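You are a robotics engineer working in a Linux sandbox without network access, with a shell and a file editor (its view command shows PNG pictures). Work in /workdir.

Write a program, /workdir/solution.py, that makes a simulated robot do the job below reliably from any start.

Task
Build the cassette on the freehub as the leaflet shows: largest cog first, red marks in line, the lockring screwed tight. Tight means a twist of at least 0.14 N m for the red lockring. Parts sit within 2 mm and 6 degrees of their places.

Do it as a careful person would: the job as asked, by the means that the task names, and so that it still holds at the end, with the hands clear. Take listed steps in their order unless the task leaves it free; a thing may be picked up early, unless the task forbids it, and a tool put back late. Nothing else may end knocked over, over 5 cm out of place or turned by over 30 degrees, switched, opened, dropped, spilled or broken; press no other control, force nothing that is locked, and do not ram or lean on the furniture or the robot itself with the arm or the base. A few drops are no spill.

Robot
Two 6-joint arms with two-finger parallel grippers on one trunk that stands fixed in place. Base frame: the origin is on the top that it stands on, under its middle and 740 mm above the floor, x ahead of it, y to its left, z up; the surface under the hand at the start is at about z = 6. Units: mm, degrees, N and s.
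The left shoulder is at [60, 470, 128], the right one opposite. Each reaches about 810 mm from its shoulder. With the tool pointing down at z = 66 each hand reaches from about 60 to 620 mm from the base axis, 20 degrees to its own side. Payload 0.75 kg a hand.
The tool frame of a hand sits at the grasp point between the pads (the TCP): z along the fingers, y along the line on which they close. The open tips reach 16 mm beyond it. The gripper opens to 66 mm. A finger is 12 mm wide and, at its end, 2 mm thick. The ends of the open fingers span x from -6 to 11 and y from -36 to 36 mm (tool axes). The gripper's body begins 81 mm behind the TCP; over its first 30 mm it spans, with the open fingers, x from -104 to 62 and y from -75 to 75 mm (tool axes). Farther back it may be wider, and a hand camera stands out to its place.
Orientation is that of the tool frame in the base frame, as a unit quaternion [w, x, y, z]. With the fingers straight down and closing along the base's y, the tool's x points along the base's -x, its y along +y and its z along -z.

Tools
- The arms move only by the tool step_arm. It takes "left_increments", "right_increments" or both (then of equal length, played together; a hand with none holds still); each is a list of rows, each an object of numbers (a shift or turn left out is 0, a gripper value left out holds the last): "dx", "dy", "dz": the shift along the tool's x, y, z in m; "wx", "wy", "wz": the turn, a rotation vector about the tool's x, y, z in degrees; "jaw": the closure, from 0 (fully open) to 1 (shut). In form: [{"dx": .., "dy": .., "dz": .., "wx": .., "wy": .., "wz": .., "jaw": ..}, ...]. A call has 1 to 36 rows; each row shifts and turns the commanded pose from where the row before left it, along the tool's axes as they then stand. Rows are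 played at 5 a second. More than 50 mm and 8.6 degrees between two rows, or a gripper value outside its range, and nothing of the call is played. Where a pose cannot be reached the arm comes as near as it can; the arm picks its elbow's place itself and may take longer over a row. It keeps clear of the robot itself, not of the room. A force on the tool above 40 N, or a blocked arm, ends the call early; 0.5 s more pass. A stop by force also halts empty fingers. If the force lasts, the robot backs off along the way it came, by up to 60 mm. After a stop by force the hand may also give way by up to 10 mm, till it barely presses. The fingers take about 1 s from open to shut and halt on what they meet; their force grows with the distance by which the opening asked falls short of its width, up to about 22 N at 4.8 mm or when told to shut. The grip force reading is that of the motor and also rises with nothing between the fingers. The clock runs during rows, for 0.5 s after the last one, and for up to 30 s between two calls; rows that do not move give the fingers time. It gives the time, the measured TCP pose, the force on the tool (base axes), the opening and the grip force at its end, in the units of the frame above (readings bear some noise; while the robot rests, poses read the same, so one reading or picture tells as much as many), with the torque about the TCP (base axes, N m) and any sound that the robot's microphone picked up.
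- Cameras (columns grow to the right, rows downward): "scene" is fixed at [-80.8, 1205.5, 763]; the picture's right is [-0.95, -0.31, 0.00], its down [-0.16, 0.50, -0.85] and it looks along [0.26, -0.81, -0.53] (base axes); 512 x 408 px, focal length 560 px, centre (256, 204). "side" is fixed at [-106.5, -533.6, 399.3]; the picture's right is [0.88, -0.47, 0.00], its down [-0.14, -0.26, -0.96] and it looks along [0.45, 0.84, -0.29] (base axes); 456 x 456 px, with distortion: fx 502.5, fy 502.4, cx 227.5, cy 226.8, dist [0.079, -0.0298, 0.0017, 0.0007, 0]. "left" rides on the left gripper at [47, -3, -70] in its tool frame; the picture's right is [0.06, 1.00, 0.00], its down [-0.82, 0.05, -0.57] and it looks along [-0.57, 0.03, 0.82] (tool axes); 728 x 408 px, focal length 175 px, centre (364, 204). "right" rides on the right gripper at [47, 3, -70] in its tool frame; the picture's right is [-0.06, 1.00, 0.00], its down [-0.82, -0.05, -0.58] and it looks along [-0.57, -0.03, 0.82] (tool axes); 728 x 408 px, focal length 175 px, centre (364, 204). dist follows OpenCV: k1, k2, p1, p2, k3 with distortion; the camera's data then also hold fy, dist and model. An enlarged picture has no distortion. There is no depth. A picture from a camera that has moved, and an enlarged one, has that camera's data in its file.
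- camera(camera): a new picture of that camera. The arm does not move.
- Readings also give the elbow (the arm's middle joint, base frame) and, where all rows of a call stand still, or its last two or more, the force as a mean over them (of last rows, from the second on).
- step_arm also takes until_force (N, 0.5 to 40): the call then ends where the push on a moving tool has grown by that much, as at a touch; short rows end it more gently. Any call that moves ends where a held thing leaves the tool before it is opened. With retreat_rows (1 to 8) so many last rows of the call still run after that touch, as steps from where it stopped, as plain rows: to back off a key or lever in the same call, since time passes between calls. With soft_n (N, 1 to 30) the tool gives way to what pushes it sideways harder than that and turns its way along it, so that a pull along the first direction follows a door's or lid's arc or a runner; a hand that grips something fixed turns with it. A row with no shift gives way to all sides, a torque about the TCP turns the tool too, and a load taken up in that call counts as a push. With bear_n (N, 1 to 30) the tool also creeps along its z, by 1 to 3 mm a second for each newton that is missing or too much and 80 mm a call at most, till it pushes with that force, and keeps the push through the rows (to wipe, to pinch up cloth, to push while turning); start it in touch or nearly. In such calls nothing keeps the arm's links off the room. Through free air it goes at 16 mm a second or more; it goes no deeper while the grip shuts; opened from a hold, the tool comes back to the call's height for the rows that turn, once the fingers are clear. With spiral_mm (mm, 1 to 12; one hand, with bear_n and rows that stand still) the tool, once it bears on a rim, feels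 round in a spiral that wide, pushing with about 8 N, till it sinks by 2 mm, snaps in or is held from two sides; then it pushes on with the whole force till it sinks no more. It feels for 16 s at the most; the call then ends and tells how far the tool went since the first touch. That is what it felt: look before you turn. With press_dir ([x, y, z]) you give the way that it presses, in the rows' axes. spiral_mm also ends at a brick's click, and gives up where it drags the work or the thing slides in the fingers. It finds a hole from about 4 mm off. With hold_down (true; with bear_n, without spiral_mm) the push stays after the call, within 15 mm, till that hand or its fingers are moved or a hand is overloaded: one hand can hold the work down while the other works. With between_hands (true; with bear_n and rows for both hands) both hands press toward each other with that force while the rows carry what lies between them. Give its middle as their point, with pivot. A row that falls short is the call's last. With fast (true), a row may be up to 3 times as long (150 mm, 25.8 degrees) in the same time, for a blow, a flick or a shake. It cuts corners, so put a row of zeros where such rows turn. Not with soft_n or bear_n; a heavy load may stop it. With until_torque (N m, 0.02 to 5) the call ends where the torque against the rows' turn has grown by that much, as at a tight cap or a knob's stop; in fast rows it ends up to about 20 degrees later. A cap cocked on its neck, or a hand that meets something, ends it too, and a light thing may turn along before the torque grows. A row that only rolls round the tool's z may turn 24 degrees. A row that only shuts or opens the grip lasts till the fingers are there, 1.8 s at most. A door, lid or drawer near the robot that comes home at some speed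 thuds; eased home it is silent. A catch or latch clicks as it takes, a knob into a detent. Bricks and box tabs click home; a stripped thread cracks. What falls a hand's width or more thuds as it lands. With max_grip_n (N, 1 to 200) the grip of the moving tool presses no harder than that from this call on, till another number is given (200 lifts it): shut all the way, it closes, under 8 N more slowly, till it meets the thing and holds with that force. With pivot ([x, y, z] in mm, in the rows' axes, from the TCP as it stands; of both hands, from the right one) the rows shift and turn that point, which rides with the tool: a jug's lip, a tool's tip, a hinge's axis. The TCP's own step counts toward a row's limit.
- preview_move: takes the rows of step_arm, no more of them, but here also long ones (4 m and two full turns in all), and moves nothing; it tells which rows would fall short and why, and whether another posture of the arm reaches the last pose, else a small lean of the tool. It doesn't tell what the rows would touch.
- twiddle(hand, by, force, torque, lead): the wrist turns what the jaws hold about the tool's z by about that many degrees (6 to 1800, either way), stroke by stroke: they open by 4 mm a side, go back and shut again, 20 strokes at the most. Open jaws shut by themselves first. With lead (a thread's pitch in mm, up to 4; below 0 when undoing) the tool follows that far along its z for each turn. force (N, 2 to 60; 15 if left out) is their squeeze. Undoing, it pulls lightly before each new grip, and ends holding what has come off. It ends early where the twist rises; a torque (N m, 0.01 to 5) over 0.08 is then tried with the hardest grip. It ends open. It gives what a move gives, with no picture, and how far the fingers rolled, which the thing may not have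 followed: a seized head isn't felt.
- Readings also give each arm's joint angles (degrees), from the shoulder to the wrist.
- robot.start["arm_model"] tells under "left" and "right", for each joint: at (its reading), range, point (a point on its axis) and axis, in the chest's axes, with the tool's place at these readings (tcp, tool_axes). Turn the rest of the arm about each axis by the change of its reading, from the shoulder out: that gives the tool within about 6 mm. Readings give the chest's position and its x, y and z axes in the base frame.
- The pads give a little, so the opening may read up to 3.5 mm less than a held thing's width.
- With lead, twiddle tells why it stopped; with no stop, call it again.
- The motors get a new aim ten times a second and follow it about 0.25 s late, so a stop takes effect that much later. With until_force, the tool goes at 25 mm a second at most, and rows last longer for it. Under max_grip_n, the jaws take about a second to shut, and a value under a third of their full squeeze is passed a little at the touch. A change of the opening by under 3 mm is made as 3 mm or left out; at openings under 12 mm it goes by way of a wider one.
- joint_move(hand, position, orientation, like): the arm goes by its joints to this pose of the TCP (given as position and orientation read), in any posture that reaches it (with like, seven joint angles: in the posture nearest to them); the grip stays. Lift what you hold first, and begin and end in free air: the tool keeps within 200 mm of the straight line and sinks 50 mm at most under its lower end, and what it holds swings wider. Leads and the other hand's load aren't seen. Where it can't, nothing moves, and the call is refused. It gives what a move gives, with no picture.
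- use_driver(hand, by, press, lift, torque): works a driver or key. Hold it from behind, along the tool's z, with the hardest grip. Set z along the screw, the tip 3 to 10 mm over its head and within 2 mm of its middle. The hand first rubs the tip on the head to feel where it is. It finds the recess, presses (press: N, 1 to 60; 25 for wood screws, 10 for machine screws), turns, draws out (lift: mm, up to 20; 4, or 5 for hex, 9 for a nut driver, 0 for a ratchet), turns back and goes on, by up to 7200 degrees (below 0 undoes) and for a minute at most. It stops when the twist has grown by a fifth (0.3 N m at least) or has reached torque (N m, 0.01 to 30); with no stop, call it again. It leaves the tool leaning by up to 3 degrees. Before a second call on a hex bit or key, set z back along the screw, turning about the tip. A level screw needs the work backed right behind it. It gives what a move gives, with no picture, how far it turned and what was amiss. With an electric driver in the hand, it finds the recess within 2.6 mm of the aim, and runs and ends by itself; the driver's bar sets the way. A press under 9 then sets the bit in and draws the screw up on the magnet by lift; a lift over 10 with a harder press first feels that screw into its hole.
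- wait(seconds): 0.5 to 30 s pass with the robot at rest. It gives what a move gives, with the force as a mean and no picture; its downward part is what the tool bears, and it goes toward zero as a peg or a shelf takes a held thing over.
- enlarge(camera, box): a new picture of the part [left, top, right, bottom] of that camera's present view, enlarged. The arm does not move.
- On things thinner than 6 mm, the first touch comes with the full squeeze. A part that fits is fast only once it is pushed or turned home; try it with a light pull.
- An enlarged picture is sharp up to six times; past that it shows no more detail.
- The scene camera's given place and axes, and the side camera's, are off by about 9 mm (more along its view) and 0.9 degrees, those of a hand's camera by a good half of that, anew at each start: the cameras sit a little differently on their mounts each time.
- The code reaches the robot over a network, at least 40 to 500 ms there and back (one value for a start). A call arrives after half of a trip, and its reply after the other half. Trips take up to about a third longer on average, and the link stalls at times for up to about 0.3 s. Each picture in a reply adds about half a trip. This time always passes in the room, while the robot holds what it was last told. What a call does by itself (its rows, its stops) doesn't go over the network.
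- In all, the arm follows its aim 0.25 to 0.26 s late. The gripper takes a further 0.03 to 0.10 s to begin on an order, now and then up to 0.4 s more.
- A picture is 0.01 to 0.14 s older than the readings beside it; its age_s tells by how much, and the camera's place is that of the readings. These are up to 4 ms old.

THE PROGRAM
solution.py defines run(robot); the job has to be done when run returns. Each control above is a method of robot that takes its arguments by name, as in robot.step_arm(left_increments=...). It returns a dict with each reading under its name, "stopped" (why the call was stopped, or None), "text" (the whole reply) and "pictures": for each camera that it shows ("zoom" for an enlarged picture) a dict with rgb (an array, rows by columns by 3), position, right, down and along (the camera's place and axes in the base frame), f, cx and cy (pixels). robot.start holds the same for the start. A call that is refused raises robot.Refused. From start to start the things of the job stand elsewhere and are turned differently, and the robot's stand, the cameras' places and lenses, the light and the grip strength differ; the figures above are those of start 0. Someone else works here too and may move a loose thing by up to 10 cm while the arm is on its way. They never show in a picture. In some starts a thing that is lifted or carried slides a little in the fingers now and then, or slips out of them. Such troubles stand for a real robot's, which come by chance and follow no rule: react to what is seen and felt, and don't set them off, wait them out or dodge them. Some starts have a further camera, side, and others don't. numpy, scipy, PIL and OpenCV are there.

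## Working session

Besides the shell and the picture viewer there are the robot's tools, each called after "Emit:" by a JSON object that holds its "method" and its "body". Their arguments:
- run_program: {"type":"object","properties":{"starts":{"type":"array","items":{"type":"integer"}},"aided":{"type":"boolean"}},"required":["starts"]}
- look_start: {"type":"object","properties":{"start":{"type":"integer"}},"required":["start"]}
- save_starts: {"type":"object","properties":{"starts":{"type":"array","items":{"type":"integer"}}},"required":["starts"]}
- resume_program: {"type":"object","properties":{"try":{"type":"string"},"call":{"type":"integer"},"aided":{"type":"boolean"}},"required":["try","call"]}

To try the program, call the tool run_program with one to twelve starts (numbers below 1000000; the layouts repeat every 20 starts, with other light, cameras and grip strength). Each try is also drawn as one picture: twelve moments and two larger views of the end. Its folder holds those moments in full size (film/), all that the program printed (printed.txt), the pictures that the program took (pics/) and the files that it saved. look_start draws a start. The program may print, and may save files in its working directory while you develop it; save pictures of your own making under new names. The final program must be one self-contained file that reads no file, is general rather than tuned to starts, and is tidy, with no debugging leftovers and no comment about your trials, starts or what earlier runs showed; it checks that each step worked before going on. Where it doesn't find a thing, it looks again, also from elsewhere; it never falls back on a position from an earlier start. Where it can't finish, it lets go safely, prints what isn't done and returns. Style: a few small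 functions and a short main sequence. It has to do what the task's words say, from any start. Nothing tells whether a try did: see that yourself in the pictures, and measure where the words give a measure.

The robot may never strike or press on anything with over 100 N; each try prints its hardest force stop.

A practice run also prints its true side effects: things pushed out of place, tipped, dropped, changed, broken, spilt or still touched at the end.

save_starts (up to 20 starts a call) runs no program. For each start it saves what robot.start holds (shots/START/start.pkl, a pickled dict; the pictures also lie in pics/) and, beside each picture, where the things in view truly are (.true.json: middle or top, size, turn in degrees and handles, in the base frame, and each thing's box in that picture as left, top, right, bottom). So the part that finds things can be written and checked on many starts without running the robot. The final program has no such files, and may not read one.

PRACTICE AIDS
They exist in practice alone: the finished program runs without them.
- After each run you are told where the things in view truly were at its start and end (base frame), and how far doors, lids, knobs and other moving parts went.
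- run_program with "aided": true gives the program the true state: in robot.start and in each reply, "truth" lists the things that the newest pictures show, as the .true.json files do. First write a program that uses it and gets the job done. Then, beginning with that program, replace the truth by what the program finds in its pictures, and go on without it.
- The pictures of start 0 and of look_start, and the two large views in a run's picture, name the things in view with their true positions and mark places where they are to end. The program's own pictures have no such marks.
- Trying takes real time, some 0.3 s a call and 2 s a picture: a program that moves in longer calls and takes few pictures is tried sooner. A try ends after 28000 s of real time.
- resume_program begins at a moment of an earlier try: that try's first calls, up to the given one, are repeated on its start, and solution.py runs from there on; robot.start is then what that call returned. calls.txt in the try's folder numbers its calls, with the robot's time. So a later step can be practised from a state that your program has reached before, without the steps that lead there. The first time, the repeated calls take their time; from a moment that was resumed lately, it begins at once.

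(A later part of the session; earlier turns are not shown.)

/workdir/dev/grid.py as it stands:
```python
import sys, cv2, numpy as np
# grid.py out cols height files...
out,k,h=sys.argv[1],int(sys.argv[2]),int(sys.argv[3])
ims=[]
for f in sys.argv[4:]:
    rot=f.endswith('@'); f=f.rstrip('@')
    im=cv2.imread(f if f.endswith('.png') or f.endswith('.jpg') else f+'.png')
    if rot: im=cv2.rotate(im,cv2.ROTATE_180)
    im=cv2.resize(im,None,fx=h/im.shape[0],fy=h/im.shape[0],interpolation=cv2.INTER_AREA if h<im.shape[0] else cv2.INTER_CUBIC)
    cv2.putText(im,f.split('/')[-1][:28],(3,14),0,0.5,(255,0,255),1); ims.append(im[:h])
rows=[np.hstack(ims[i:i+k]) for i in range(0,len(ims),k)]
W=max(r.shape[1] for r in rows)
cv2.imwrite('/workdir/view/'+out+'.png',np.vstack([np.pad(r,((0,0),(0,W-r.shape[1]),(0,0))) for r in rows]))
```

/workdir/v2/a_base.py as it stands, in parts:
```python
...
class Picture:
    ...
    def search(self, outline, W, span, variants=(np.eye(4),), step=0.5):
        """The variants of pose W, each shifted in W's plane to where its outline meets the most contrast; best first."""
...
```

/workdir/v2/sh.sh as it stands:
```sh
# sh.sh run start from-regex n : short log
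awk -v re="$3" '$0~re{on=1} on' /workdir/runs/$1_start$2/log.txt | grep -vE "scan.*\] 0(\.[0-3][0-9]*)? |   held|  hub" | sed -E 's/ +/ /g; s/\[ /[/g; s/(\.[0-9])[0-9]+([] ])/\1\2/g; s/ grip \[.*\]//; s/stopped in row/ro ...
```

Emit:
{"method": "run_program", "body": {"starts": [50,51,52,53,54,55,56,57,58,59]}}

```text
start 50: the program ran to its end; ended at 1941 s after 1302 calls; force stops 0; side effects: none; picture: runs/051_start50/film.png
truly, at the start (base frame, mm): gold base shim middle [295.0, 30.0, 21.0], turned -90.0 degrees; nineteen-tooth cog middle [245.0, 355.0, 21.0], turned -98.0 degrees; black cog spacer middle [225.0, 100.0, 21.0], turned -90.0 degrees; eighteen-tooth cog middle [454.0, 146.0, 21.0], turned -96.0 degrees; black cog spacer middle [225.0, 30.0, 21.0], turned -90.0 degrees; seventeen-tooth cog middle [350.0, 465.0, 21.0], turned -84.0 degrees; black cog spacer middle [225.0, -40.0, 21.0], turned -90.0 degrees; sixteen-tooth cog middle [455.0, 355.0, 21.0], turned -94.0 degrees; black cog spacer middle [295.0, 100.0, 21.0], turned -90.0 degrees; fifteen-tooth cog middle [455.0, 45.0, 21.0], turned -87.0 degrees; black cog spacer middle [295.0, -40.0, 21.0], turned -90.0 degrees; fourteen-tooth cog middle [455.0, 465.0, 21.0], turned -97.0 degrees; black cog spacer middle [365.0, 100.0, 21.0], turned -90.0 degrees; thirteen-tooth cog middle [245.0, 465.0, 21.0], turned -90.0 degrees; black cog spacer middle [365.0, 30.0, 21.0], turned -90.0 degrees; twelve-tooth cog middle [350.0, 355.0, 21.0], turned -83.0 degrees
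truly, at the end (base frame, mm): gold base shim middle [310.0, 215.0, 35.0], turned -94.0 degrees; nineteen-tooth cog middle [310.0, 215.0, 37.0], turned -90.0 degrees; black cog spacer middle [310.0, 215.0, 39.0], turned -90.0 degrees; eighteen-tooth cog middle [310.0, 215.0, 41.0], turned -90.0 degrees; black cog spacer middle [310.0, 215.0, 43.0], turned -91.0 degrees; seventeen-tooth cog middle [310.0, 215.0, 45.0], turned -90.0 degrees; black cog spacer middle [310.0, 215.0, 47.0], turned -91.0 degrees; sixteen-tooth cog middle [310.0, 215.0, 49.0], turned -90.0 degrees; black cog spacer middle [310.0, 215.0, 51.0], turned -90.0 degrees; fifteen-tooth cog middle [310.0, 215.0, 53.0], turned -91.0 degrees; black cog spacer middle [310.0, 215.0, 55.0], turned -78.0 degrees; fourteen-tooth cog middle [310.0, 215.0, 57.0], turned -90.0 degrees; black cog spacer middle [310.0, 215.0, 59.0], turned -90.0 degrees; thirteen-tooth cog middle [310.0, 215.0, 61.0], turned -90.0 degrees; black cog spacer middle [310.0, 215.0, 63.0], turned -90.0 degrees; twelve-tooth cog middle [310.0, 215.0, 66.0], turned -90.0 degrees

start 51: the program ran to its end; ended at 2496 s after 1698 calls; force stops 0; side effects: none; picture: runs/051_start51/film.png
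truly, at the start (base frame, mm): gold base shim middle [295.0, 30.0, 21.0], turned -90.0 degrees; nineteen-tooth cog middle [245.0, 355.0, 21.0], turned -98.0 degrees; black cog spacer middle [225.0, 100.0, 21.0], turned -90.0 degrees; eighteen-tooth cog middle [455.0, 145.0, 21.0], turned -91.0 degrees; black cog spacer middle [225.0, 30.0, 21.0], turned -90.0 degrees; seventeen-tooth cog middle [350.0, 465.0, 21.0], turned -84.0 degrees; black cog spacer middle [225.0, -40.0, 21.0], turned -90.0 degrees; sixteen-tooth cog middle [455.0, 355.0, 21.0], turned -94.0 degrees; black cog spacer middle [295.0, 100.0, 21.0], turned -90.0 degrees; fifteen-tooth cog middle [455.0, 45.0, 21.0], turned -87.0 degrees; black cog spacer middle [295.0, -40.0, 21.0], turned -90.0 degrees; fourteen-tooth cog middle [455.0, 465.0, 21.0], turned -97.0 degrees; black cog spacer middle [365.0, 100.0, 21.0], turned -90.0 degrees; thirteen-tooth cog middle [245.0, 465.0, 21.0], turned -90.0 degrees; black cog spacer middle [365.0, 30.0, 21.0], turned -90.0 degrees; twelve-tooth cog middle [350.0, 355.0, 21.0], turned -83.0 degrees
truly, at the end (base frame, mm): gold base shim middle [310.0, 215.0, 35.0], turned -95.0 degrees; nineteen-tooth cog middle [310.0, 215.0, 37.0], turned -90.0 degrees; black cog spacer middle [310.0, 215.0, 39.0], turned -90.0 degrees; eighteen-tooth cog middle [310.0, 215.0, 41.0], turned -90.0 degrees; black cog spacer middle [310.0, 215.0, 43.0], turned -93.0 degrees; seventeen-tooth cog middle [310.0, 215.0, 45.0], turned -90.0 degrees; black cog spacer middle [311.0, 215.0, 47.0], turned -94.0 degrees; sixteen-tooth cog middle [310.0, 215.0, 49.0], turned -90.0 degrees; black cog spacer middle [310.0, 215.0, 51.0], turned -91.0 degrees; fifteen-tooth cog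 middle [310.0, 215.0, 53.0], turned -91.0 degrees; black cog spacer middle [310.0, 215.0, 55.0], turned -90.0 degrees; fourteen-tooth cog middle [310.0, 215.0, 57.0], turned -90.0 degrees; black cog spacer middle [310.0, 215.0, 59.0], turned -95.0 degrees; thirteen-tooth cog middle [310.0, 215.0, 61.0], turned -90.0 degrees; black cog spacer middle [310.0, 215.0, 63.0], turned -90.0 degrees; twelve-tooth cog middle [310.0, 215.0, 66.0], turned -90.0 degrees

start 52: the program ran to its end; ended at 1883 s after 1321 calls; force stops 0; side effects: none; picture: runs/051_start52/film.png
truly, at the start (base frame, mm): gold base shim middle [295.0, 30.0, 21.0], turned -90.0 degrees; nineteen-tooth cog middle [245.0, 355.0, 21.0], turned -98.0 degrees; black cog spacer middle [225.0, 100.0, 21.0], turned -90.0 degrees; eighteen-tooth cog middle [455.0, 145.0, 21.0], turned -91.0 degrees; black cog spacer middle [225.0, 30.0, 21.0], turned -90.0 degrees; seventeen-tooth cog middle [350.0, 465.0, 21.0], turned -84.0 degrees; black cog spacer middle [225.0, -40.0, 21.0], turned -90.0 degrees; sixteen-tooth cog middle [455.0, 355.0, 21.0], turned -94.0 degrees; black cog spacer middle [295.0, 100.0, 21.0], turned -90.0 degrees; fifteen-tooth cog middle [455.0, 45.0, 21.0], turned -87.0 degrees; black cog spacer middle [295.0, -40.0, 21.0], turned -90.0 degrees; fourteen-tooth cog middle [455.0, 465.0, 21.0], turned -97.0 degrees; black cog spacer middle [365.0, 100.0, 21.0], turned -90.0 degrees; thirteen-tooth cog middle [245.0, 465.0, 21.0], turned -90.0 degrees; black cog spacer middle [365.0, 30.0, 21.0], turned -90.0 degrees; twelve-tooth cog middle [350.0, 355.0, 21.0], turned -83.0 degrees
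truly, at the end (base frame, mm): gold base shim middle [310.0, 215.0, 35.0], turned -95.0 degrees; nineteen-tooth cog middle [310.0, 215.0, 37.0], turned -90.0 degrees; black cog spacer middle [310.0, 215.0, 39.0], turned -95.0 degrees; eighteen-tooth cog middle [310.0, 215.0, 41.0], turned -90.0 degrees; black cog spacer middle [310.0, 215.0, 43.0], turned -92.0 degrees; seventeen-tooth cog middle [310.0, 215.0, 45.0], turned -90.0 degrees; black cog spacer middle [310.0, 215.0, 47.0], turned -90.0 degrees; sixteen-tooth cog middle [310.0, 215.0, 49.0], turned -90.0 degrees; black cog spacer middle [310.0, 215.0, 51.0], turned -92.0 degrees; fifteen-tooth cog middle [310.0, 215.0, 53.0], turned -90.0 degrees; black cog spacer middle [310.0, 215.0, 55.0], turned -80.0 degrees; fourteen-tooth cog middle [310.0, 215.0, 57.0], turned -90.0 degrees; black cog spacer middle [310.0, 215.0, 59.0], turned -90.0 degrees; thirteen-tooth cog middle [310.0, 215.0, 61.0], turned -90.0 degrees; black cog spacer middle [310.0, 215.0, 63.0], turned -90.0 degrees; twelve-tooth cog middle [310.0, 215.0, 66.0], turned -90.0 degrees

start 53: the program ran to its end; ended at 2030 s after 1258 calls; force stops 0; side effects: none; picture: runs/051_start53/film.png
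truly, at the start (base frame, mm): gold base shim middle [245.0, 30.0, 21.0], turned -90.0 degrees; nineteen-tooth cog middle [195.0, 355.0, 21.0], turned -98.0 degrees; black cog spacer middle [175.0, 100.0, 21.0], turned -90.0 degrees; eighteen-tooth cog middle [405.0, 146.0, 21.0], turned -83.0 degrees; black cog spacer middle [175.0, 30.0, 21.0], turned -90.0 degrees; seventeen-tooth cog middle [300.0, 465.0, 21.0], turned -84.0 degrees; black cog spacer middle [175.0, -40.0, 21.0], turned -90.0 degrees; sixteen-tooth cog middle [405.0, 355.0, 21.0], turned -94.0 degrees; black cog spacer middle [245.0, 100.0, 21.0], turned -90.0 degrees; fifteen-tooth cog middle [405.0, 45.0, 21.0], turned -87.0 degrees; black cog spacer middle [245.0, -40.0, 21.0], turned -90.0 degrees; fourteen-tooth cog middle [405.0, 465.0, 21.0], turned -97.0 degrees; black cog spacer middle [315.0, 100.0, 21.0], turned -90.0 degrees; thirteen-tooth cog middle [195.0, 465.0, 21.0], turned -90.0 degrees; black cog spacer middle [315.0, 30.0, 21.0], turned -90.0 degrees; twelve-tooth cog middle [300.0, 355.0, 21.0], turned -83.0 degrees
truly, at the end (base frame, mm): gold base shim middle [260.0, 215.0, 35.0], turned -96.0 degrees; nineteen-tooth cog middle [260.0, 215.0, 37.0], turned -90.0 degrees; black cog spacer middle [260.0, 215.0, 39.0], turned -92.0 degrees; eighteen-tooth cog middle [260.0, 215.0, 41.0], turned -90.0 degrees; black cog spacer middle [260.0, 215.0, 43.0], turned -93.0 degrees; seventeen-tooth cog middle [260.0, 215.0, 45.0], turned -91.0 degrees; black cog spacer middle [260.0, 215.0, 47.0], turned -93.0 degrees; sixteen-tooth cog middle [260.0, 215.0, 49.0], turned -89.0 degrees; black cog spacer middle [261.0, 215.0, 51.0], turned -91.0 degrees; fifteen-tooth cog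 middle [260.0, 215.0, 53.0], turned -89.0 degrees; black cog spacer middle [261.0, 215.0, 55.0], turned -95.0 degrees; fourteen-tooth cog middle [260.0, 215.0, 57.0], turned -90.0 degrees; black cog spacer middle [260.0, 215.0, 59.0], turned -93.0 degrees; thirteen-tooth cog middle [260.0, 215.0, 61.0], turned -90.0 degrees; black cog spacer middle [260.0, 215.0, 63.0], turned -90.0 degrees; twelve-tooth cog middle [260.0, 215.0, 66.0], turned -90.0 degrees

start 54: the program ran to its end; ended at 2452 s after 1652 calls; force stops 0; side effects: none; picture: runs/051_start54/film.png
truly, at the start (base frame, mm): gold base shim middle [295.0, 30.0, 21.0], turned -90.0 degrees; nineteen-tooth cog middle [245.0, 355.0, 21.0], turned -98.0 degrees; black cog spacer middle [225.0, 100.0, 21.0], turned -90.0 degrees; eighteen-tooth cog middle [455.0, 145.0, 21.0], turned -91.0 degrees; black cog spacer middle [225.0, 30.0, 21.0], turned -90.0 degrees; seventeen-tooth cog middle [350.0, 465.0, 21.0], turned -84.0 degrees; black cog spacer middle [225.0, -40.0, 21.0], turned -90.0 degrees; sixteen-tooth cog middle [455.0, 355.0, 21.0], turned -94.0 degrees; black cog spacer middle [295.0, 100.0, 21.0], turned -90.0 degrees; fifteen-tooth cog middle [455.0, 45.0, 21.0], turned -87.0 degrees; black cog spacer middle [295.0, -40.0, 21.0], turned -90.0 degrees; fourteen-tooth cog middle [455.0, 465.0, 21.0], turned -97.0 degrees; black cog spacer middle [365.0, 100.0, 21.0], turned -90.0 degrees; thirteen-tooth cog middle [245.0, 465.0, 21.0], turned -90.0 degrees; black cog spacer middle [365.0, 30.0, 21.0], turned -90.0 degrees; twelve-tooth cog middle [350.0, 355.0, 21.0], turned -83.0 degrees
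truly, at the end (base frame, mm): gold base shim middle [310.0, 215.0, 35.0], turned -94.0 degrees; nineteen-tooth cog middle [310.0, 215.0, 37.0], turned -90.0 degrees; black cog spacer middle [310.0, 215.0, 39.0], turned -94.0 degrees; eighteen-tooth cog middle [310.0, 215.0, 41.0], turned -90.0 degrees; black cog spacer middle [310.0, 215.0, 43.0], turned -92.0 degrees; seventeen-tooth cog middle [310.0, 215.0, 45.0], turned -91.0 degrees; black cog spacer middle [310.0, 215.0, 47.0], turned -97.0 degrees; sixteen-tooth cog middle [310.0, 215.0, 49.0], turned -90.0 degrees; black cog spacer middle [310.0, 215.0, 51.0], turned -91.0 degrees; fifteen-tooth cog middle [310.0, 215.0, 53.0], turned -91.0 degrees; black cog spacer middle [310.0, 215.0, 55.0], turned -83.0 degrees; fourteen-tooth cog middle [310.0, 215.0, 57.0], turned -89.0 degrees; black cog spacer middle [310.0, 215.0, 59.0], turned -92.0 degrees; thirteen-tooth cog middle [310.0, 215.0, 61.0], turned -90.0 degrees; black cog spacer middle [310.0, 216.0, 63.0], turned -92.0 degrees; twelve-tooth cog middle [310.0, 215.0, 66.0], turned -90.0 degrees

start 55: the program ran to its end; ended at 4792 s after 3303 calls; force stops 0; side effects: none; picture: runs/051_start55/film.png
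truly, at the start (base frame, mm): gold base shim middle [295.0, 30.0, 21.0], turned -90.0 degrees; nineteen-tooth cog middle [245.0, 355.0, 21.0], turned -98.0 degrees; black cog spacer middle [225.0, 100.0, 21.0], turned -90.0 degrees; eighteen-tooth cog middle [455.0, 145.0, 21.0], turned -91.0 degrees; black cog spacer middle [225.0, 30.0, 21.0], turned -90.0 degrees; seventeen-tooth cog middle [350.0, 465.0, 21.0], turned -84.0 degrees; black cog spacer middle [225.0, -40.0, 21.0], turned -90.0 degrees; sixteen-tooth cog middle [455.0, 355.0, 21.0], turned -94.0 degrees; black cog spacer middle [295.0, 100.0, 21.0], turned -90.0 degrees; fifteen-tooth cog middle [455.0, 45.0, 21.0], turned -87.0 degrees; black cog spacer middle [295.0, -40.0, 21.0], turned -90.0 degrees; fourteen-tooth cog middle [455.0, 465.0, 21.0], turned -97.0 degrees; black cog spacer middle [365.0, 100.0, 21.0], turned -90.0 degrees; thirteen-tooth cog middle [245.0, 465.0, 21.0], turned -90.0 degrees; black cog spacer middle [365.0, 30.0, 21.0], turned -90.0 degrees; twelve-tooth cog middle [350.0, 355.0, 21.0], turned -83.0 degrees
truly, at the end (base frame, mm): gold base shim middle [310.0, 215.0, 35.0], turned -100.0 degrees; nineteen-tooth cog middle [310.0, 215.0, 37.0], turned -90.0 degrees; black cog spacer middle [310.0, 215.0, 39.0], turned -98.0 degrees; eighteen-tooth cog middle [310.0, 215.0, 41.0], turned -90.0 degrees; black cog spacer middle [310.0, 215.0, 43.0], turned -88.0 degrees; seventeen-tooth cog middle [310.0, 215.0, 45.0], turned -90.0 degrees; black cog spacer middle [310.0, 215.0, 47.0], turned -90.0 degrees; sixteen-tooth cog middle [310.0, 215.0, 49.0], turned -90.0 degrees; black cog spacer middle [310.0, 215.0, 51.0], turned -93.0 degrees; fifteen-tooth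 cog middle [310.0, 215.0, 53.0], turned -90.0 degrees; black cog spacer middle [310.0, 215.0, 55.0], turned -75.0 degrees; fourteen-tooth cog middle [310.0, 215.0, 57.0], turned -90.0 degrees; black cog spacer middle [310.0, 215.0, 59.0], turned -90.0 degrees; thirteen-tooth cog middle [310.0, 215.0, 61.0], turned -90.0 degrees; black cog spacer middle [310.0, 215.0, 63.0], turned -90.0 degrees; twelve-tooth cog middle [310.0, 215.0, 66.0], turned -90.0 degrees
The cassette is not finished: the 11-tooth cog does not go on.

start 56: the program ran to its end; ended at 2651 s after 1660 calls; force stops 0; side effects: none; picture: runs/051_start56/film.png
truly, at the start (base frame, mm): gold base shim middle [295.0, 30.0, 21.0], turned -90.0 degrees; nineteen-tooth cog middle [245.0, 355.0, 21.0], turned -98.0 degrees; black cog spacer middle [225.0, 100.0, 21.0], turned -90.0 degrees; eighteen-tooth cog middle [455.0, 145.0, 21.0], turned -91.0 degrees; black cog spacer middle [225.0, 30.0, 21.0], turned -90.0 degrees; seventeen-tooth cog middle [350.0, 465.0, 21.0], turned -84.0 degrees; black cog spacer middle [225.0, -40.0, 21.0], turned -90.0 degrees; sixteen-tooth cog middle [455.0, 355.0, 21.0], turned -94.0 degrees; black cog spacer middle [295.0, 100.0, 21.0], turned -90.0 degrees; fifteen-tooth cog middle [455.0, 45.0, 21.0], turned -87.0 degrees; black cog spacer middle [295.0, -40.0, 21.0], turned -90.0 degrees; fourteen-tooth cog middle [455.0, 465.0, 21.0], turned -97.0 degrees; black cog spacer middle [365.0, 100.0, 21.0], turned -90.0 degrees; thirteen-tooth cog middle [244.0, 466.0, 21.0], turned -91.0 degrees; black cog spacer middle [365.0, 30.0, 21.0], turned -90.0 degrees; twelve-tooth cog middle [350.0, 355.0, 21.0], turned -83.0 degrees
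truly, at the end (base frame, mm): gold base shim middle [310.0, 215.0, 35.0], turned -88.0 degrees; nineteen-tooth cog middle [310.0, 215.0, 37.0], turned -91.0 degrees; black cog spacer middle [310.0, 215.0, 39.0], turned -90.0 degrees; eighteen-tooth cog middle [310.0, 215.0, 41.0], turned -91.0 degrees; black cog spacer middle [310.0, 215.0, 43.0], turned -96.0 degrees; seventeen-tooth cog middle [310.0, 215.0, 45.0], turned -90.0 degrees; black cog spacer middle [310.0, 215.0, 47.0], turned -91.0 degrees; sixteen-tooth cog middle [310.0, 215.0, 49.0], turned -90.0 degrees; black cog spacer middle [310.0, 215.0, 51.0], turned -93.0 degrees; fifteen-tooth cog middle [310.0, 215.0, 53.0], turned -90.0 degrees; black cog spacer middle [310.0, 215.0, 55.0], turned -76.0 degrees; fourteen-tooth cog middle [310.0, 215.0, 57.0], turned -90.0 degrees; black cog spacer middle [310.0, 215.0, 59.0], turned -90.0 degrees; thirteen-tooth cog middle [310.0, 215.0, 61.0], turned -90.0 degrees; black cog spacer middle [310.0, 215.0, 63.0], turned -90.0 degrees; twelve-tooth cog middle [310.0, 215.0, 66.0], turned -90.0 degrees

start 57: the program ran to its end; ended at 2007 s after 1468 calls; force stops 0; side effects: none; picture: runs/051_start57/film.png
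truly, at the start (base frame, mm): gold base shim middle [295.0, 30.0, 21.0], turned -90.0 degrees; nineteen-tooth cog middle [245.0, 355.0, 21.0], turned -98.0 degrees; black cog spacer middle [225.0, 100.0, 21.0], turned -90.0 degrees; eighteen-tooth cog middle [455.0, 145.0, 21.0], turned -91.0 degrees; black cog spacer middle [225.0, 30.0, 21.0], turned -90.0 degrees; seventeen-tooth cog middle [350.0, 465.0, 21.0], turned -84.0 degrees; black cog spacer middle [225.0, -40.0, 21.0], turned -90.0 degrees; sixteen-tooth cog middle [455.0, 355.0, 21.0], turned -94.0 degrees; black cog spacer middle [295.0, 100.0, 21.0], turned -90.0 degrees; fifteen-tooth cog middle [455.0, 45.0, 21.0], turned -87.0 degrees; black cog spacer middle [295.0, -40.0, 21.0], turned -90.0 degrees; fourteen-tooth cog middle [455.0, 465.0, 21.0], turned -97.0 degrees; black cog spacer middle [365.0, 100.0, 21.0], turned -90.0 degrees; thirteen-tooth cog middle [245.0, 465.0, 21.0], turned -90.0 degrees; black cog spacer middle [365.0, 30.0, 21.0], turned -90.0 degrees; twelve-tooth cog middle [350.0, 355.0, 21.0], turned -83.0 degrees
truly, at the end (base frame, mm): gold base shim middle [310.0, 215.0, 35.0], turned -95.0 degrees; nineteen-tooth cog middle [310.0, 215.0, 37.0], turned -90.0 degrees; black cog spacer middle [310.0, 215.0, 39.0], turned -97.0 degrees; eighteen-tooth cog middle [310.0, 215.0, 41.0], turned -90.0 degrees; black cog spacer middle [310.0, 215.0, 43.0], turned -101.0 degrees; seventeen-tooth cog middle [310.0, 215.0, 45.0], turned -90.0 degrees; black cog spacer middle [310.0, 215.0, 47.0], turned -96.0 degrees; sixteen-tooth cog middle [310.0, 215.0, 49.0], turned -89.0 degrees; black cog spacer middle [310.0, 215.0, 51.0], turned -92.0 degrees; fifteen-tooth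 cog middle [310.0, 215.0, 53.0], turned -90.0 degrees; black cog spacer middle [310.0, 215.0, 55.0], turned -80.0 degrees; fourteen-tooth cog middle [310.0, 215.0, 57.0], turned -91.0 degrees; black cog spacer middle [310.0, 215.0, 59.0], turned -90.0 degrees; thirteen-tooth cog middle [310.0, 215.0, 61.0], turned -90.0 degrees; black cog spacer middle [310.0, 215.0, 63.0], turned -90.0 degrees; twelve-tooth cog middle [310.0, 215.0, 66.0], turned -90.0 degrees

start 58: the program ran to its end; ended at 2013 s after 1267 calls; force stops 0; side effects: hs tube tipped; hs tube was pushed out of place; picture: runs/051_start58/film.png
truly, at the start (base frame, mm): gold base shim middle [295.0, 30.0, 21.0], turned -90.0 degrees; nineteen-tooth cog middle [245.0, 355.0, 21.0], turned -98.0 degrees; black cog spacer middle [225.0, 100.0, 21.0], turned -90.0 degrees; eighteen-tooth cog middle [455.0, 145.0, 21.0], turned -91.0 degrees; black cog spacer middle [225.0, 30.0, 21.0], turned -90.0 degrees; seventeen-tooth cog middle [350.0, 465.0, 21.0], turned -84.0 degrees; black cog spacer middle [225.0, -40.0, 21.0], turned -90.0 degrees; sixteen-tooth cog middle [455.0, 355.0, 21.0], turned -94.0 degrees; black cog spacer middle [295.0, 100.0, 21.0], turned -90.0 degrees; fifteen-tooth cog middle [455.0, 45.0, 21.0], turned -87.0 degrees; black cog spacer middle [295.0, -40.0, 21.0], turned -90.0 degrees; fourteen-tooth cog middle [455.0, 465.0, 21.0], turned -97.0 degrees; black cog spacer middle [365.0, 100.0, 21.0], turned -90.0 degrees; thirteen-tooth cog middle [245.0, 465.0, 21.0], turned -90.0 degrees; black cog spacer middle [365.0, 30.0, 21.0], turned -90.0 degrees; twelve-tooth cog middle [350.0, 355.0, 21.0], turned -83.0 degrees
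truly, at the end (base frame, mm): gold base shim middle [310.0, 215.0, 35.0], turned -92.0 degrees; nineteen-tooth cog middle [310.0, 215.0, 37.0], turned -90.0 degrees; black cog spacer middle [310.0, 215.0, 39.0], turned -92.0 degrees; eighteen-tooth cog middle [310.0, 215.0, 41.0], turned -91.0 degrees; black cog spacer middle [310.0, 215.0, 43.0], turned -91.0 degrees; seventeen-tooth cog middle [310.0, 215.0, 45.0], turned -91.0 degrees; black cog spacer middle [310.0, 215.0, 47.0], turned -94.0 degrees; sixteen-tooth cog middle [310.0, 215.0, 49.0], turned -90.0 degrees; black cog spacer middle [310.0, 215.0, 51.0], turned -95.0 degrees; fifteen-tooth cog middle [310.0, 215.0, 53.0], turned -90.0 degrees; black cog spacer middle [310.0, 216.0, 55.0], turned -93.0 degrees; fourteen-tooth cog middle [310.0, 215.0, 57.0], turned -90.0 degrees; black cog spacer middle [310.0, 215.0, 59.0], turned -90.0 degrees; thirteen-tooth cog middle [310.0, 215.0, 61.0], turned -90.0 degrees; black cog spacer middle [310.0, 215.0, 63.0], turned -92.0 degrees; twelve-tooth cog middle [310.0, 215.0, 66.0], turned -89.0 degrees
The cassette is not finished: the lockring is not in sight.

start 59: the program ran to its end; ended at 2407 s after 1578 calls; force stops 0; side effects: none; picture: runs/051_start59/film.png
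truly, at the start (base frame, mm): gold base shim middle [295.0, 30.0, 21.0], turned -90.0 degrees; nineteen-tooth cog middle [245.0, 355.0, 21.0], turned -98.0 degrees; black cog spacer middle [225.0, 100.0, 21.0], turned -90.0 degrees; eighteen-tooth cog middle [455.0, 145.0, 21.0], turned -91.0 degrees; black cog spacer middle [225.0, 30.0, 21.0], turned -90.0 degrees; seventeen-tooth cog middle [350.0, 465.0, 21.0], turned -84.0 degrees; black cog spacer middle [225.0, -40.0, 21.0], turned -90.0 degrees; sixteen-tooth cog middle [455.0, 355.0, 21.0], turned -94.0 degrees; black cog spacer middle [295.0, 100.0, 21.0], turned -90.0 degrees; fifteen-tooth cog middle [455.0, 45.0, 21.0], turned -87.0 degrees; black cog spacer middle [295.0, -40.0, 21.0], turned -90.0 degrees; fourteen-tooth cog middle [455.0, 465.0, 21.0], turned -97.0 degrees; black cog spacer middle [365.0, 100.0, 21.0], turned -90.0 degrees; thirteen-tooth cog middle [245.0, 465.0, 21.0], turned -90.0 degrees; black cog spacer middle [365.0, 30.0, 21.0], turned -90.0 degrees; twelve-tooth cog middle [350.0, 355.0, 21.0], turned -83.0 degrees
truly, at the end (base frame, mm): gold base shim middle [310.0, 215.0, 35.0], turned -122.0 degrees; nineteen-tooth cog middle [310.0, 215.0, 37.0], turned -90.0 degrees; black cog spacer middle [310.0, 215.0, 39.0], turned -90.0 degrees; eighteen-tooth cog middle [310.0, 215.0, 41.0], turned -90.0 degrees; black cog spacer middle [310.0, 215.0, 43.0], turned -100.0 degrees; seventeen-tooth cog middle [310.0, 215.0, 45.0], turned -90.0 degrees; black cog spacer middle [310.0, 215.0, 47.0], turned -96.0 degrees; sixteen-tooth cog middle [310.0, 215.0, 49.0], turned -90.0 degrees; black cog spacer middle [310.0, 215.0, 51.0], turned -95.0 degrees; fifteen-tooth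 cog middle [310.0, 215.0, 53.0], turned -90.0 degrees; black cog spacer middle [310.0, 215.0, 55.0], turned -70.0 degrees; fourteen-tooth cog middle [310.0, 215.0, 57.0], turned -90.0 degrees; black cog spacer middle [310.0, 215.0, 59.0], turned -90.0 degrees; thirteen-tooth cog middle [310.0, 215.0, 61.0], turned -90.0 degrees; black cog spacer middle [310.0, 215.0, 63.0], turned -90.0 degrees; twelve-tooth cog middle [310.0, 215.0, 66.0], turned -90.0 degrees
```

```bash
cd /workdir && python v2/sm.py 051 q 2>&1 | cut -c1-330 | grep -v "^$" | grep -vE "^((sp✓ |1[1-9]✓ |go✓ )+|1[6-9] c[0-9]+ \| z[0-9.]+ m[0-9.k]+ s[0-9.#]+)$"; grep -c RENEW runs/051_*/log.txt | tr '\n' ' '
```

```text
== 051_start50
17 c294 | z4.1 m0.22k2 s0.09#41 H(0,0,0,t13)0.95 PRESS s0.89#43
16 c407 | z4.1 m0.21k2 s0.08#56 H(0,-0,-1,t12)0.92 PRESS s0.81#58
15 c517 z6.2/t14 m0.24k2 s0.08#70 H(1,-1,1,t10)0.87 PRESS s0.8#72
13 c679 z6.9 m0.11k4 s0.12#96 H(-1,-0,-1,t14)0.9 PRESS s0.74#98
lo c937 scan1.1#126 z6.7 m0.27k2 TQ TQ
DONE 1934.4 1035
== 051_start51
18 c138 | z8.0 m1.46k7 s0.15#28 H(0,0,-1,t12)0.92 PRESS s0.81#30
17 c423 | z4.6 m0.31k5 s0.12#43 H(0,-0,-2,t11)0.92 PRESS s0.81#45
16 c617 | z5.1 m0.22k2 s0.09#58 H(0,-1,0,t16)0.88 PRESS s0.8#60
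lo c1232 scan0.99#142 z5.5/t38 SETDOWN z7.6 m0.32k2 TQ
DONE 2490.2 1406
== 051_start52
go c18 z9.7 m0.23k2 s0.0#8 H(1,1,-6,t20)1.03 SPREAD PRESS s0.66#10
19 c76 | z4.6 m0.23k2 s0.12#17 H(-0,-0,-1,t12)0.9 PRESS s0.97#19
sp c156 z7.5 m0.26k2 s0.06#25 H(1,-0,-5,t14)0.89 SPREAD PRESS s0.28#27
17 c292 | NOGRIP | z4.2 m0.05k3 s0.83#49
11 c883 near0.62#118 z5.3 m0.10k3 s0.71#122
lo c942 scan0.46#126 z7.9 m0.26k3 TQ TQ
DONE 1876.0 1049
== 051_start53
13 c607 z5.8/t26 m0.06k2 s0.2#90 H(-0,-0,-1,t11)0.78 PRESS s0.68#92
lo c826 scan1.03#142 z7.2/t33 SETDOWN z8.9 m0.09k3 TQ TQ
DONE 2023.1 970
== 051_start54
19 c56 | z4.8 m0.08k2 s0.13#15 H(-0,-0,-5,t9)0.96 PRESS s0.99#17
18 c173 | z4.2 m0.07k2 s0.09#30 H(-0,0,-5,t8)0.91 PRESS s0.85#32
sp c1058 NOGRIP | z5.2/t18 m0.19k2 s0.43#114
lo c1197 scan0.97#142 z6.0/t26 SETDOWN z8.1 m0.20k2 TQ TQ TQ
DONE 2445.3 1364
== 051_start55
19 c42 | near0.23#11 | near0.29#13 | near0.31#15 | near0.34#17 | near0.23#19 | near0.27#21 | z5.3 m0.11k2 s1.0#27
13 c805 z6.8/t4 m0.18k1 s0.27#102 H(-0,-0,-6,t9)0.65 PRESS s0.63#104
11 c1036 z4.1 DROP s0.19#126 H(-3,5,2,t16)0.31 | scan0.99#128 z0.4/t14 SETDOWN s0.23#133 H(3,-2,-3,t9)0.27 | z-0.3/t14 m0.18k3 s0.29#140 H(-0,0,1,t2)0.74 PRESS s0.23#142 H(0,-0,2,t0)0.78 PRESS s0.24#144 H(0,-0,2,t1)0.72 PRESS s0.22#146 H(0,-0,2,t2)0.72 PRESS s0.23#148 H(0,-0,2,t1)0.7 PRESS s0.16#150 H(1,1,2,t4)0.74 PRESS s0.24#1
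FAILED the 11-tooth cog does not go on
== 051_start56
16 c488 | z4.0 m0.13k2 s0.12#54 H(-0,-0,-5,t9)0.93 PRESS s0.74#56
12 c953 z6.5 m0.04k5 s0.26#104 H(0,0,-1,t12)0.68 PRESS s0.58#106
11 c1128 near0.64#114 z4.3 m0.05k1 s0.59#118
lo c1157 scan0.88#140 z6.5/t29 SETDOWN z9.0 m0.37k4 TQ TQ
DONE 2643.9 1373
== 051_start57
18 c191 | z4.7 m0.24k2 s0.1#28 H(-0,0,-2,t10)0.88 PRESS s0.85#30
16 c373 | z4.8 m0.25k1 s0.1#56 H(0,-0,-6,t10)0.85 PRESS s0.83#58
11 c923 near0.63#114 z4.8 m0.06k3 s0.78#118
lo c980 scan0.94#140 z7.2/t30 SETDOWN z8.0/t2 m0.09k3 TQ
DONE 2001.0 1190
== 051_start58
19 c53 | z4.6 m0.13k1 s0.06#15 H(-0,0,-2,t9)0.98 PRESS s0.99#17
17 c254 | z4.3 m0.06k2 s0.11#43 H(-0,-0,-4,t9)0.94 PRESS s0.81#45
sp c526 z7.0/t9 m0.08k2 s0.0#76 H(1,0,-14,t13)0.55 SPREAD PRESS s0.28#78
lo c892 scan0.5#130 NOGRIP foun0.45#133 scan0.53#135 foun0.39#136 scan0.65#138 foun0.46#139 foun0.59#161 near0.44#162 foun0.38#163 scan0.54#165 foun0.46#166 scan0.58#167 foun0.52#168 scan0.65#169 foun0.56#170 near0.38#171
FAILED the lockring is not in sight
== 051_start59
14 c659 z5.8 m0.14k2 s0.1#78 H(1,-1,1,t4)0.9 PRESS s0.77#80
12 c863 z7.1 m0.07k1 s0.15#104 H(4,-0,1,t20)0.86 PRESS s0.16#106 H(0,-2,1,t7)0.74 PRESS s0.67#108
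lo c1029 scan0.84#121 z7.5 m0.18k6 TQ
DONE 2400.4 1308
runs/051_start50/log.txt:0 runs/051_start51/log.txt:0 runs/051_start52/log.txt:0 runs/051_start53/log.txt:0 runs/051_start54/log.txt:1 runs/051_start55/log.txt:0 runs/051_start56/log.txt:1 runs/051_start57/log.txt:0 runs/051_start58/log.txt:0 runs/051_start59/log.txt:0 
```

```bash
cd /workdir && sed -n '/^lockring 0/,$p' runs/051_start58/log.txt | tr -s ' ' | grep -v "scan.*] 0 #" | cut -c1-170 | head -24; echo; sh v2/sh.sh 051 55 "11-tooth cog 0" 26 | cut -c1-130
```

```text
lockring 0 1726.8 892 
 scan [472.99 -95.68 2.71 6.59 -1.68 -0.01] 0.5 #130
 found [465.85 -88.92 10.32 19.67 -2.71 0.24] 0.88 #131
 near [465.78 -89.44 14.61 20.5 -1.79 0.46] 0.95 grip [ -0. 0. -0. -11.68 -5.08 19.36] 
 near [466.13 -89.39 15. 20.48 -2.08 0.04] 0.91 grip [ -0. 0. -0. -11.68 -5.08 19.36] #132
 down 5.1 [ 0.46 -0.46 -1.77] [-2.3 -3.1 13.9] 
 no grip 9.0 
 found [449.24 -96.66 -1.4 40.67 29.68 -1.44] 0.45 #133
 scan [ 437.3 -107.64 3.08 0.73 0.72 0. ] 0.24 #134
 scan [440.64 -99.85 21.4 12.95 30.27 0.98] 0.53 #135
 found [448.84 -98.01 9.03 37.11 30.76 -0.12] 0.39 #136
 scan [ 443.9 -101.15 12.56 4.83 -6.53 0.09] 0.65 #138
 found [ 447.67 -101.56 0.75 40.9 19.9 1.96] 0.46 #139
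 found [441.51 -98.27 18.16 40.65 30.33 -1.24] 0.59 #161
 near [ 436.61 -106.38 14.07 39.92 42.59 3.78] 0.44 grip [ 0. -0. -0. -21.42 -54.42 -59.3 ] #162
 found [447.37 -98.78 12.95 37.29 29.01 -0.72] 0.38 #163
 scan [ 437.9 -108.34 3.97 -0.01 -0.53 -0. ] 0.23 #164
 scan [ 441.7 -100.77 20.62 10.35 29.28 1.5 ] 0.54 #165
 found [450.21 -97.26 5.57 38.91 29.46 -1.02] 0.46 #166
 scan [ 450.61 -105.23 5.23 -1.57 -4.16 0.02] 0.58 #167
 found [ 445.52 -100.73 11.41 42.85 21.08 2.23] 0.52 #168
 scan [440.72 -99.68 18.53 4.31 -6.59 0.04] 0.65 #169
 found [441.79 -98.97 23.66 41.62 27.97 -2.21] 0.56 #170
 near [ 442.39 -103.82 18.36 31.88 28.74 0.49] 0.38 grip [ 0. 0. 0. -23.67 -52.72 -58.01] #171

11-tooth cog 0 1873.4 1036 
 found [453.7 246.2 21.5 -0.7 -2.2 -0.1] 0.9 #123
 near [453.0 246.2 21.6 -0.3 -2.3 0.4 ] 0.8 
 near [452.7 246.3 20.9 -0.3 -2.1 0.3] 0.7 #124
 down 4.2 [-0.0 0.1 -0.2] [-2.4 1.8 3. ] 
 lifted [-0.5 0.0 4.0 -0.4 -2.3 0.0] 0.6 46.3 #125
 STOP left row 9 (left hand): the held thing left the tool;  [346.1, 219.1, 111.2] 
 SEAT 11-tooth cog [-0.0 0.1 -0.0 -0.2 0. 13.3] 0.1 #126
 HUNG [-3.3 4.8 1.6 -15.5 2.7 1.3] 0.3 #127
11-tooth cog 1 1907.2 1055 
 scan [389.1 277.6 8.1 -0.6 -10.5 13.2] 0.9 #128
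 found [398.0 278.2 6.0 -0.9 -12.7 14.5] 1.0 #129
 near [397.7 278.8 5.6 -1.1 -13.1 14.9] 0.7 
 near [397.8 278.9 5.4 -0.5 -13.2 15.1] 0.7 #130
 down 3.6 [1.8 -0.1 -3.3] [0. 0.5 0. ] 
 lifted [-0.4 0.0 0.3 -1.4 -13.5 11.7] 0.7 46.0 #131
 unseen 46.0 #132
 set down [397.6 277.2 9.3 -0.9 -12.5 14.3] [0.8 -0.2 5.2] 46.0 
 SEAT 11-tooth cog [0.0 0.0 0.3 0.0 0.0 13.0] 0.2 #133
 HUNG [2.5 -1.5 -2.7 5.0 7.5 -14.0] 0.2 #134
11-tooth cog 2 1966.4 1083 
 found [397.6 276.1 5.7 -0.9 -12.8 13.8] 0.9 #135
 near [397.0 277.0 5.3 -0.8 -13.1 14.2] 0.7 
 near [397.0 277.1 5.3 -0.6 -13.0 14.4] 0.6 #136
 down 3.6 [1.0 0.4 -3.5] [-5. 3.5 1.7] 
 lifted [-0.8 0.1 -0.2 -1.2 -13.6 11.2] 0.7 46.0 #137
```

```bash
cd /workdir && R=runs/051_start55; python dev/grid.py g 4 300 $R/124_*.jpg $R/129_*.jpg $R/137_*.jpg $R/142_*.jpg $R/010_*.jpg $R/011_*.jpg $R/022_*.jpg $R/023_*.jpg; sed -n '/^19-tooth cog 0/,/^19-tooth cog 3/p' $R/log.txt | tr -s ' ' | cut -c1-120;  sed -n '/^11-tooth cog 2/,$p' $R/log.txt | tr -s ' ' | grep -E "HUNG|cog [0-9]|RELE|grip" | cut -c1-90 | awk 'NR<8 || NR%6==0' | head -20
```

```text
19-tooth cog 0 115.0 42 
 found [240.41 347.74 21.42 0.14 -1.8 -4.12] 1.0 #9
 under [-0.35 0.77 0.47 0.25 0.12 -0.05] 
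19-tooth cog 1 146.5 67 
 found [230.52 333.22 20.12 16.25 -12.34 -1.87] 0.97 #10
 near [222.02 332.26 20.68 11.91 -3.83 5.49] 0.23 grip [ 13.84 -23.98 0. 0. -0. 30. ] #11
19-tooth cog 2 158.4 73 
 found [230.14 333.33 20.58 16.17 -12.33 -1.75] 0.97 #12
 near [220.3 332.48 22. 9.37 -8.71 1.66] 0.29 grip [ 13.84 -23.98 0. -0. 0. 30. ] #13
19-tooth cog 3 173.6 80 
11-tooth cog 2 1966.4 1083 
 near [397.04 277.06 5.36 -0.86 -13.15 14.26] 0.71 grip [-0. 0. -0. 1.43 12.8 -9.92] 
 near [397.04 277.15 5.36 -0.67 -13.07 14.49] 0.65 grip [-0. 0. -0. 1.43 12.8 -9.92] #136
 RELEASE 11-tooth cog [-0.14 0.11 -0.5 -0.12 0.21 0.43] up 1.5 tool [ 1.52 16.63 -7.53] 3 
 HUNG [-0.13 0.1 1.39 -0.2 -1.5 0.15] 0.74 #141
 HUNG [ 0.02 -0.03 1.67 0.26 0.33 1.2 ] 0.78 #143
 HUNG [ 0.03 -0.15 1.61 0.98 0. 0.13] 0.72 #145
11-tooth cog 3 2213.7 1237 
 HUNG [-0. -0. 1.76 0.21 0.32 0.12] 0.71 #164
 near [303.26 208.5 73.74 0.08 -0.68 3.4 ] 0.52 grip [-0. 0. 0. -0.18 -0.54 0. ] #173
 HUNG [-0.02 -0.06 1.74 0.51 0.56 -0.19] 0.7 #185
 near [303.26 208.68 73.37 0.63 0.37 3.93] 0.58 grip [ 0. 0. 0. -0.3 -0.9 0. ] #193
 HUNG [-1.47 1.15 1.73 -4.04 -4.99 -4.89] 0.75 #206
 RELEASE 11-tooth cog [-0.05 -0.2 -0.22 -0.36 -0.31 -0.6 ] up 1.7 tool [-1.23 -0.37 3.74] 
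 HUNG [-0.07 -0.07 1.79 0.62 0.27 -0.01] 0.76 #227
 HUNG [-0.13 0.11 1.77 -0.71 -0.42 -0.18] 0.68 #236
 HUNG [ 0.04 -0.06 1.91 0.33 1.04 1. ] 0.68 #248
 HUNG [-0.34 -0.31 2.02 1.18 -0.3 -0.91] 0.7 #257
11-tooth cog 9 3712.0 2202 
 HUNG [ 0.17 0.12 1.4 -0.3 0.07 0.26] 0.75 #278
```

View /workdir/view/g.png

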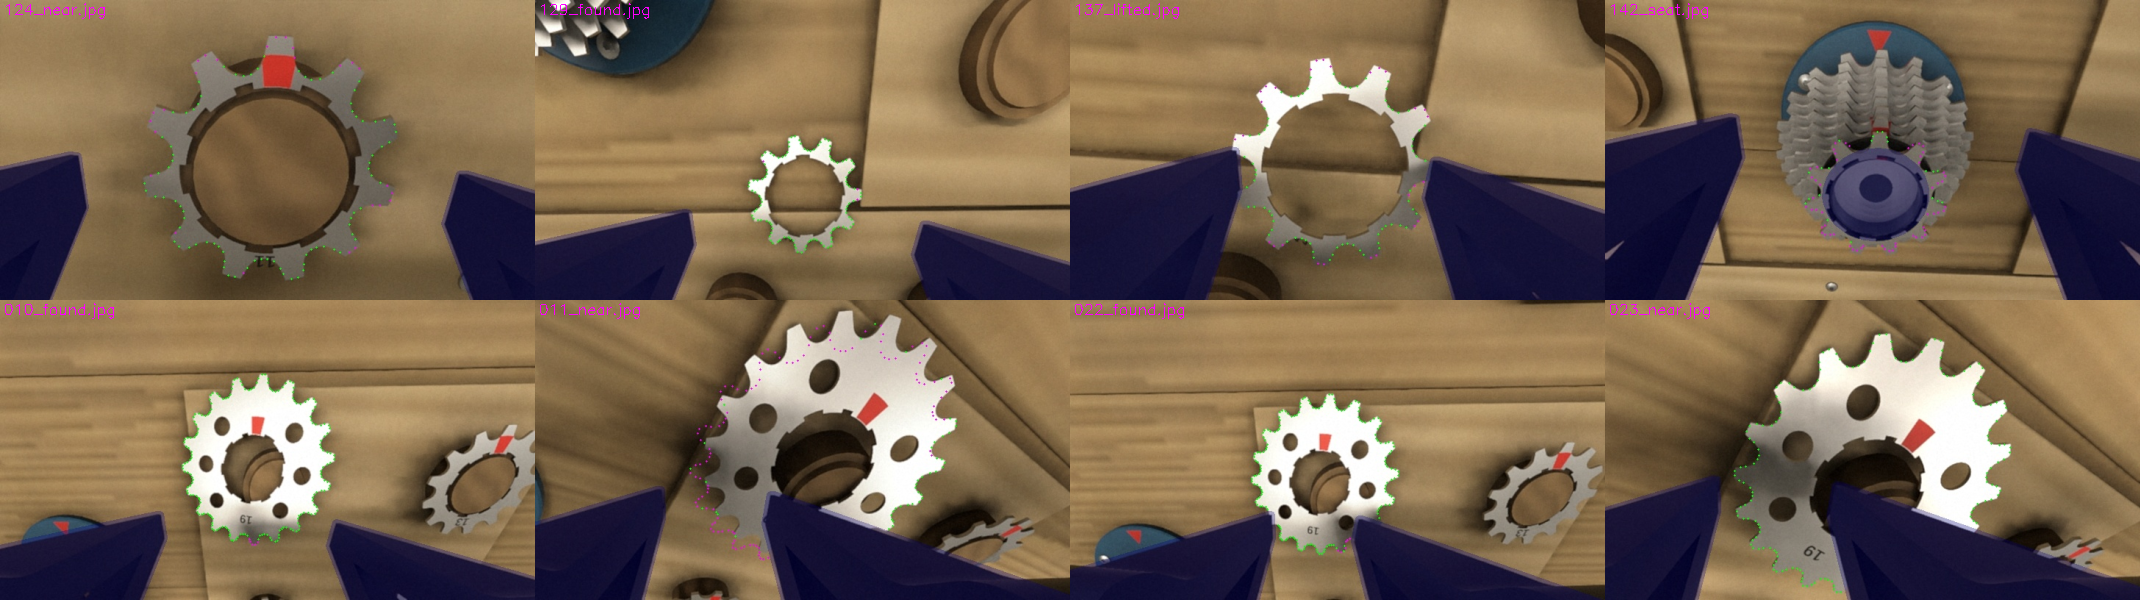

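```bash
cd /workdir && python - <<'E'
import re,glob,numpy as np
def nums(l): return [float(x) for x in re.findall(r'-?\d+\.\d*',l[l.index('['):l.index(']')])]
n=0;ev=[];tries=0
for d in sorted(glob.glob('runs/0[345]*_start*')):
    try: L=open(d+'/log.txt').read().split('\n')
    except: continue
    if int(d[5:8])<36: continue
    tries+=any(l.startswith('11-tooth') for l in L)
    lift=None
    for i,l in enumerate(L):
        m=re.match(r'(\d+-tooth cog|spacer|gold shim|lockring) (\d+) ',l); s=l.strip()
        if m: p=m.group(1)[:2]
        if s.startswith('down'): dep=float(re.search(r'(\d+\.?\d*) \[',s).group(1))+nums(s)[2]
        if s.startswith('lifted'):
            lift=nums(s); n+=1
            if dep-lift[2]>2: ev.append((d[5:8],d[-2:],p,'slid@lift',round(dep,1),round(lift[2],1)))
        elif lift and s.startswith('held'):
            h=nums(s)
            if abs(h[2]-lift[2])>1.5: ev.append((d[5:8],d[-2:],p,'slid',lift[2],h[2]))
            lift=h
        elif 'held thing left' in s: ev.append((d[5:8],d[-2:],p,'DROP',lift and lift[2],s[-24:]))
        elif s.startswith(('RELEASE','set down')): lift=None
print(n,'lifts',tries,'tries')
for e in ev: print(*e)
E
R=runs/051_start58; python dev/grid.py g 4 300 $R/131_*.jpg $R/132_*.jpg $R/133_*.jpg $R/162_*.jpg; tail -3 $R/log.txt | cut -c1-150
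```

```text
845 lifts 33 tries
037 t0 19 slid@lift 2.4 -0.5
037 t0 19 slid -0.53 1.85
037 t1 19 DROP None one [248.4, 333.3, 48.7]
037 t1 19 slid@lift 4.1 -1.6
037 11 19 DROP None one [244.6, 378.2, 49.4]
037 11 19 slid@lift 3.6 -3.1
037 11 19 DROP -3.11 ne [309.1, 257.5, 106.8]
037 19 19 slid@lift 3.1 -0.9
037 19 19 slid -0.93 5.21
038 t0 17 DROP 3.84 ne [330.2, 202.0, 119.2]
038 t1 19 DROP 3.67 one [250.2, 227.6, 87.7]
038 t1 18 DROP 4.66 ne [293.3, 192.5, 101.7]
038 t1 18 slid 4.66 -10.73
039 20 lo slid@lift 4.8 2.4
039 21 sp slid@lift 7.6 5.6
039 23 sp slid@lift 4.2 1.8
039 23 16 DROP 4.07 ne [350.4, 166.4, 111.9]
039 23 16 DROP 4.67 ne [358.0, 192.4, 100.1]
039 24 sp slid 7.53 4.86
039 24 sp slid@lift 3.1 0.2
039 26 sp slid@lift 8.5 6.3
040 t7 lo slid@lift 7.3 5.1
040 t9 lo slid 7.25 4.03
041 16 lo DROP None one [313.6, 222.3, 93.9]
041 16 lo DROP None s now the measured one']
041 16 lo DROP None one [310.5, 217.2, 88.6]
041 16 lo DROP None s now the measured one']
041 t2 go slid 7.62 4.93
044 11 lo slid@lift 7.9 5.7
044 16 lo DROP None one [302.6, 211.9, 99.0]
044 18 go slid 9.22 5.45
044 18 lo DROP 5.34 one [290.8, 25.2, 120.2]
045 30 lo DROP None one [311.3, 215.7, 95.9]
045 30 lo DROP None  the measured one'] #131
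045 32 sp slid 8.16 5.24
045 32 sp slid 7.77 4.83
045 33 19 DROP 4.54 ne [253.1, 236.9, 113.1]
045 33 19 DROP 1.64 ne [236.8, 304.1, 119.5]
045 33 11 DROP None one [406.6, 253.3, 45.6]
045 35 sp slid@lift 8.8 6.1
047 40 13 slid 7.41 5.88
047 44 14 slid 6.91 3.13
047 46 sp slid@lift 7.1 3.0
047 48 15 slid 6.77 1.36
047 48 13 slid 2.93 1.33
047 48 13 DROP 3.9 one [222.1, 389.8, 93.6]
047 49 sp slid@lift 6.6 4.6
047 49 lo slid@lift 8.3 6.1
047 49 lo slid 6.07 1.87
047 49 lo slid 1.89 4.96
050 32 13 slid 8.66 4.94
051 50 sp slid 8.46 5.35
051 50 11 slid 4.36 1.9
051 52 sp slid 6.98 2.02
051 55 15 slid 6.66 2.72
051 55 sp slid 5.5 0.34
051 55 11 DROP 4.07 ne [346.1, 219.1, 111.2]
051 59 lo slid 6.78 8.72
051 59 lo slid 8.72 6.92
  found [441.79 -98.97  23.66  41.62  27.97  -2.21] 0.56 #170
  near [ 442.39 -103.82   18.36   31.88   28.74    0.49] 0.38 grip [  0.     0.     0.   -23.67 -52.72 -58.01] #171
FAILED the lockring is not in sight 
```

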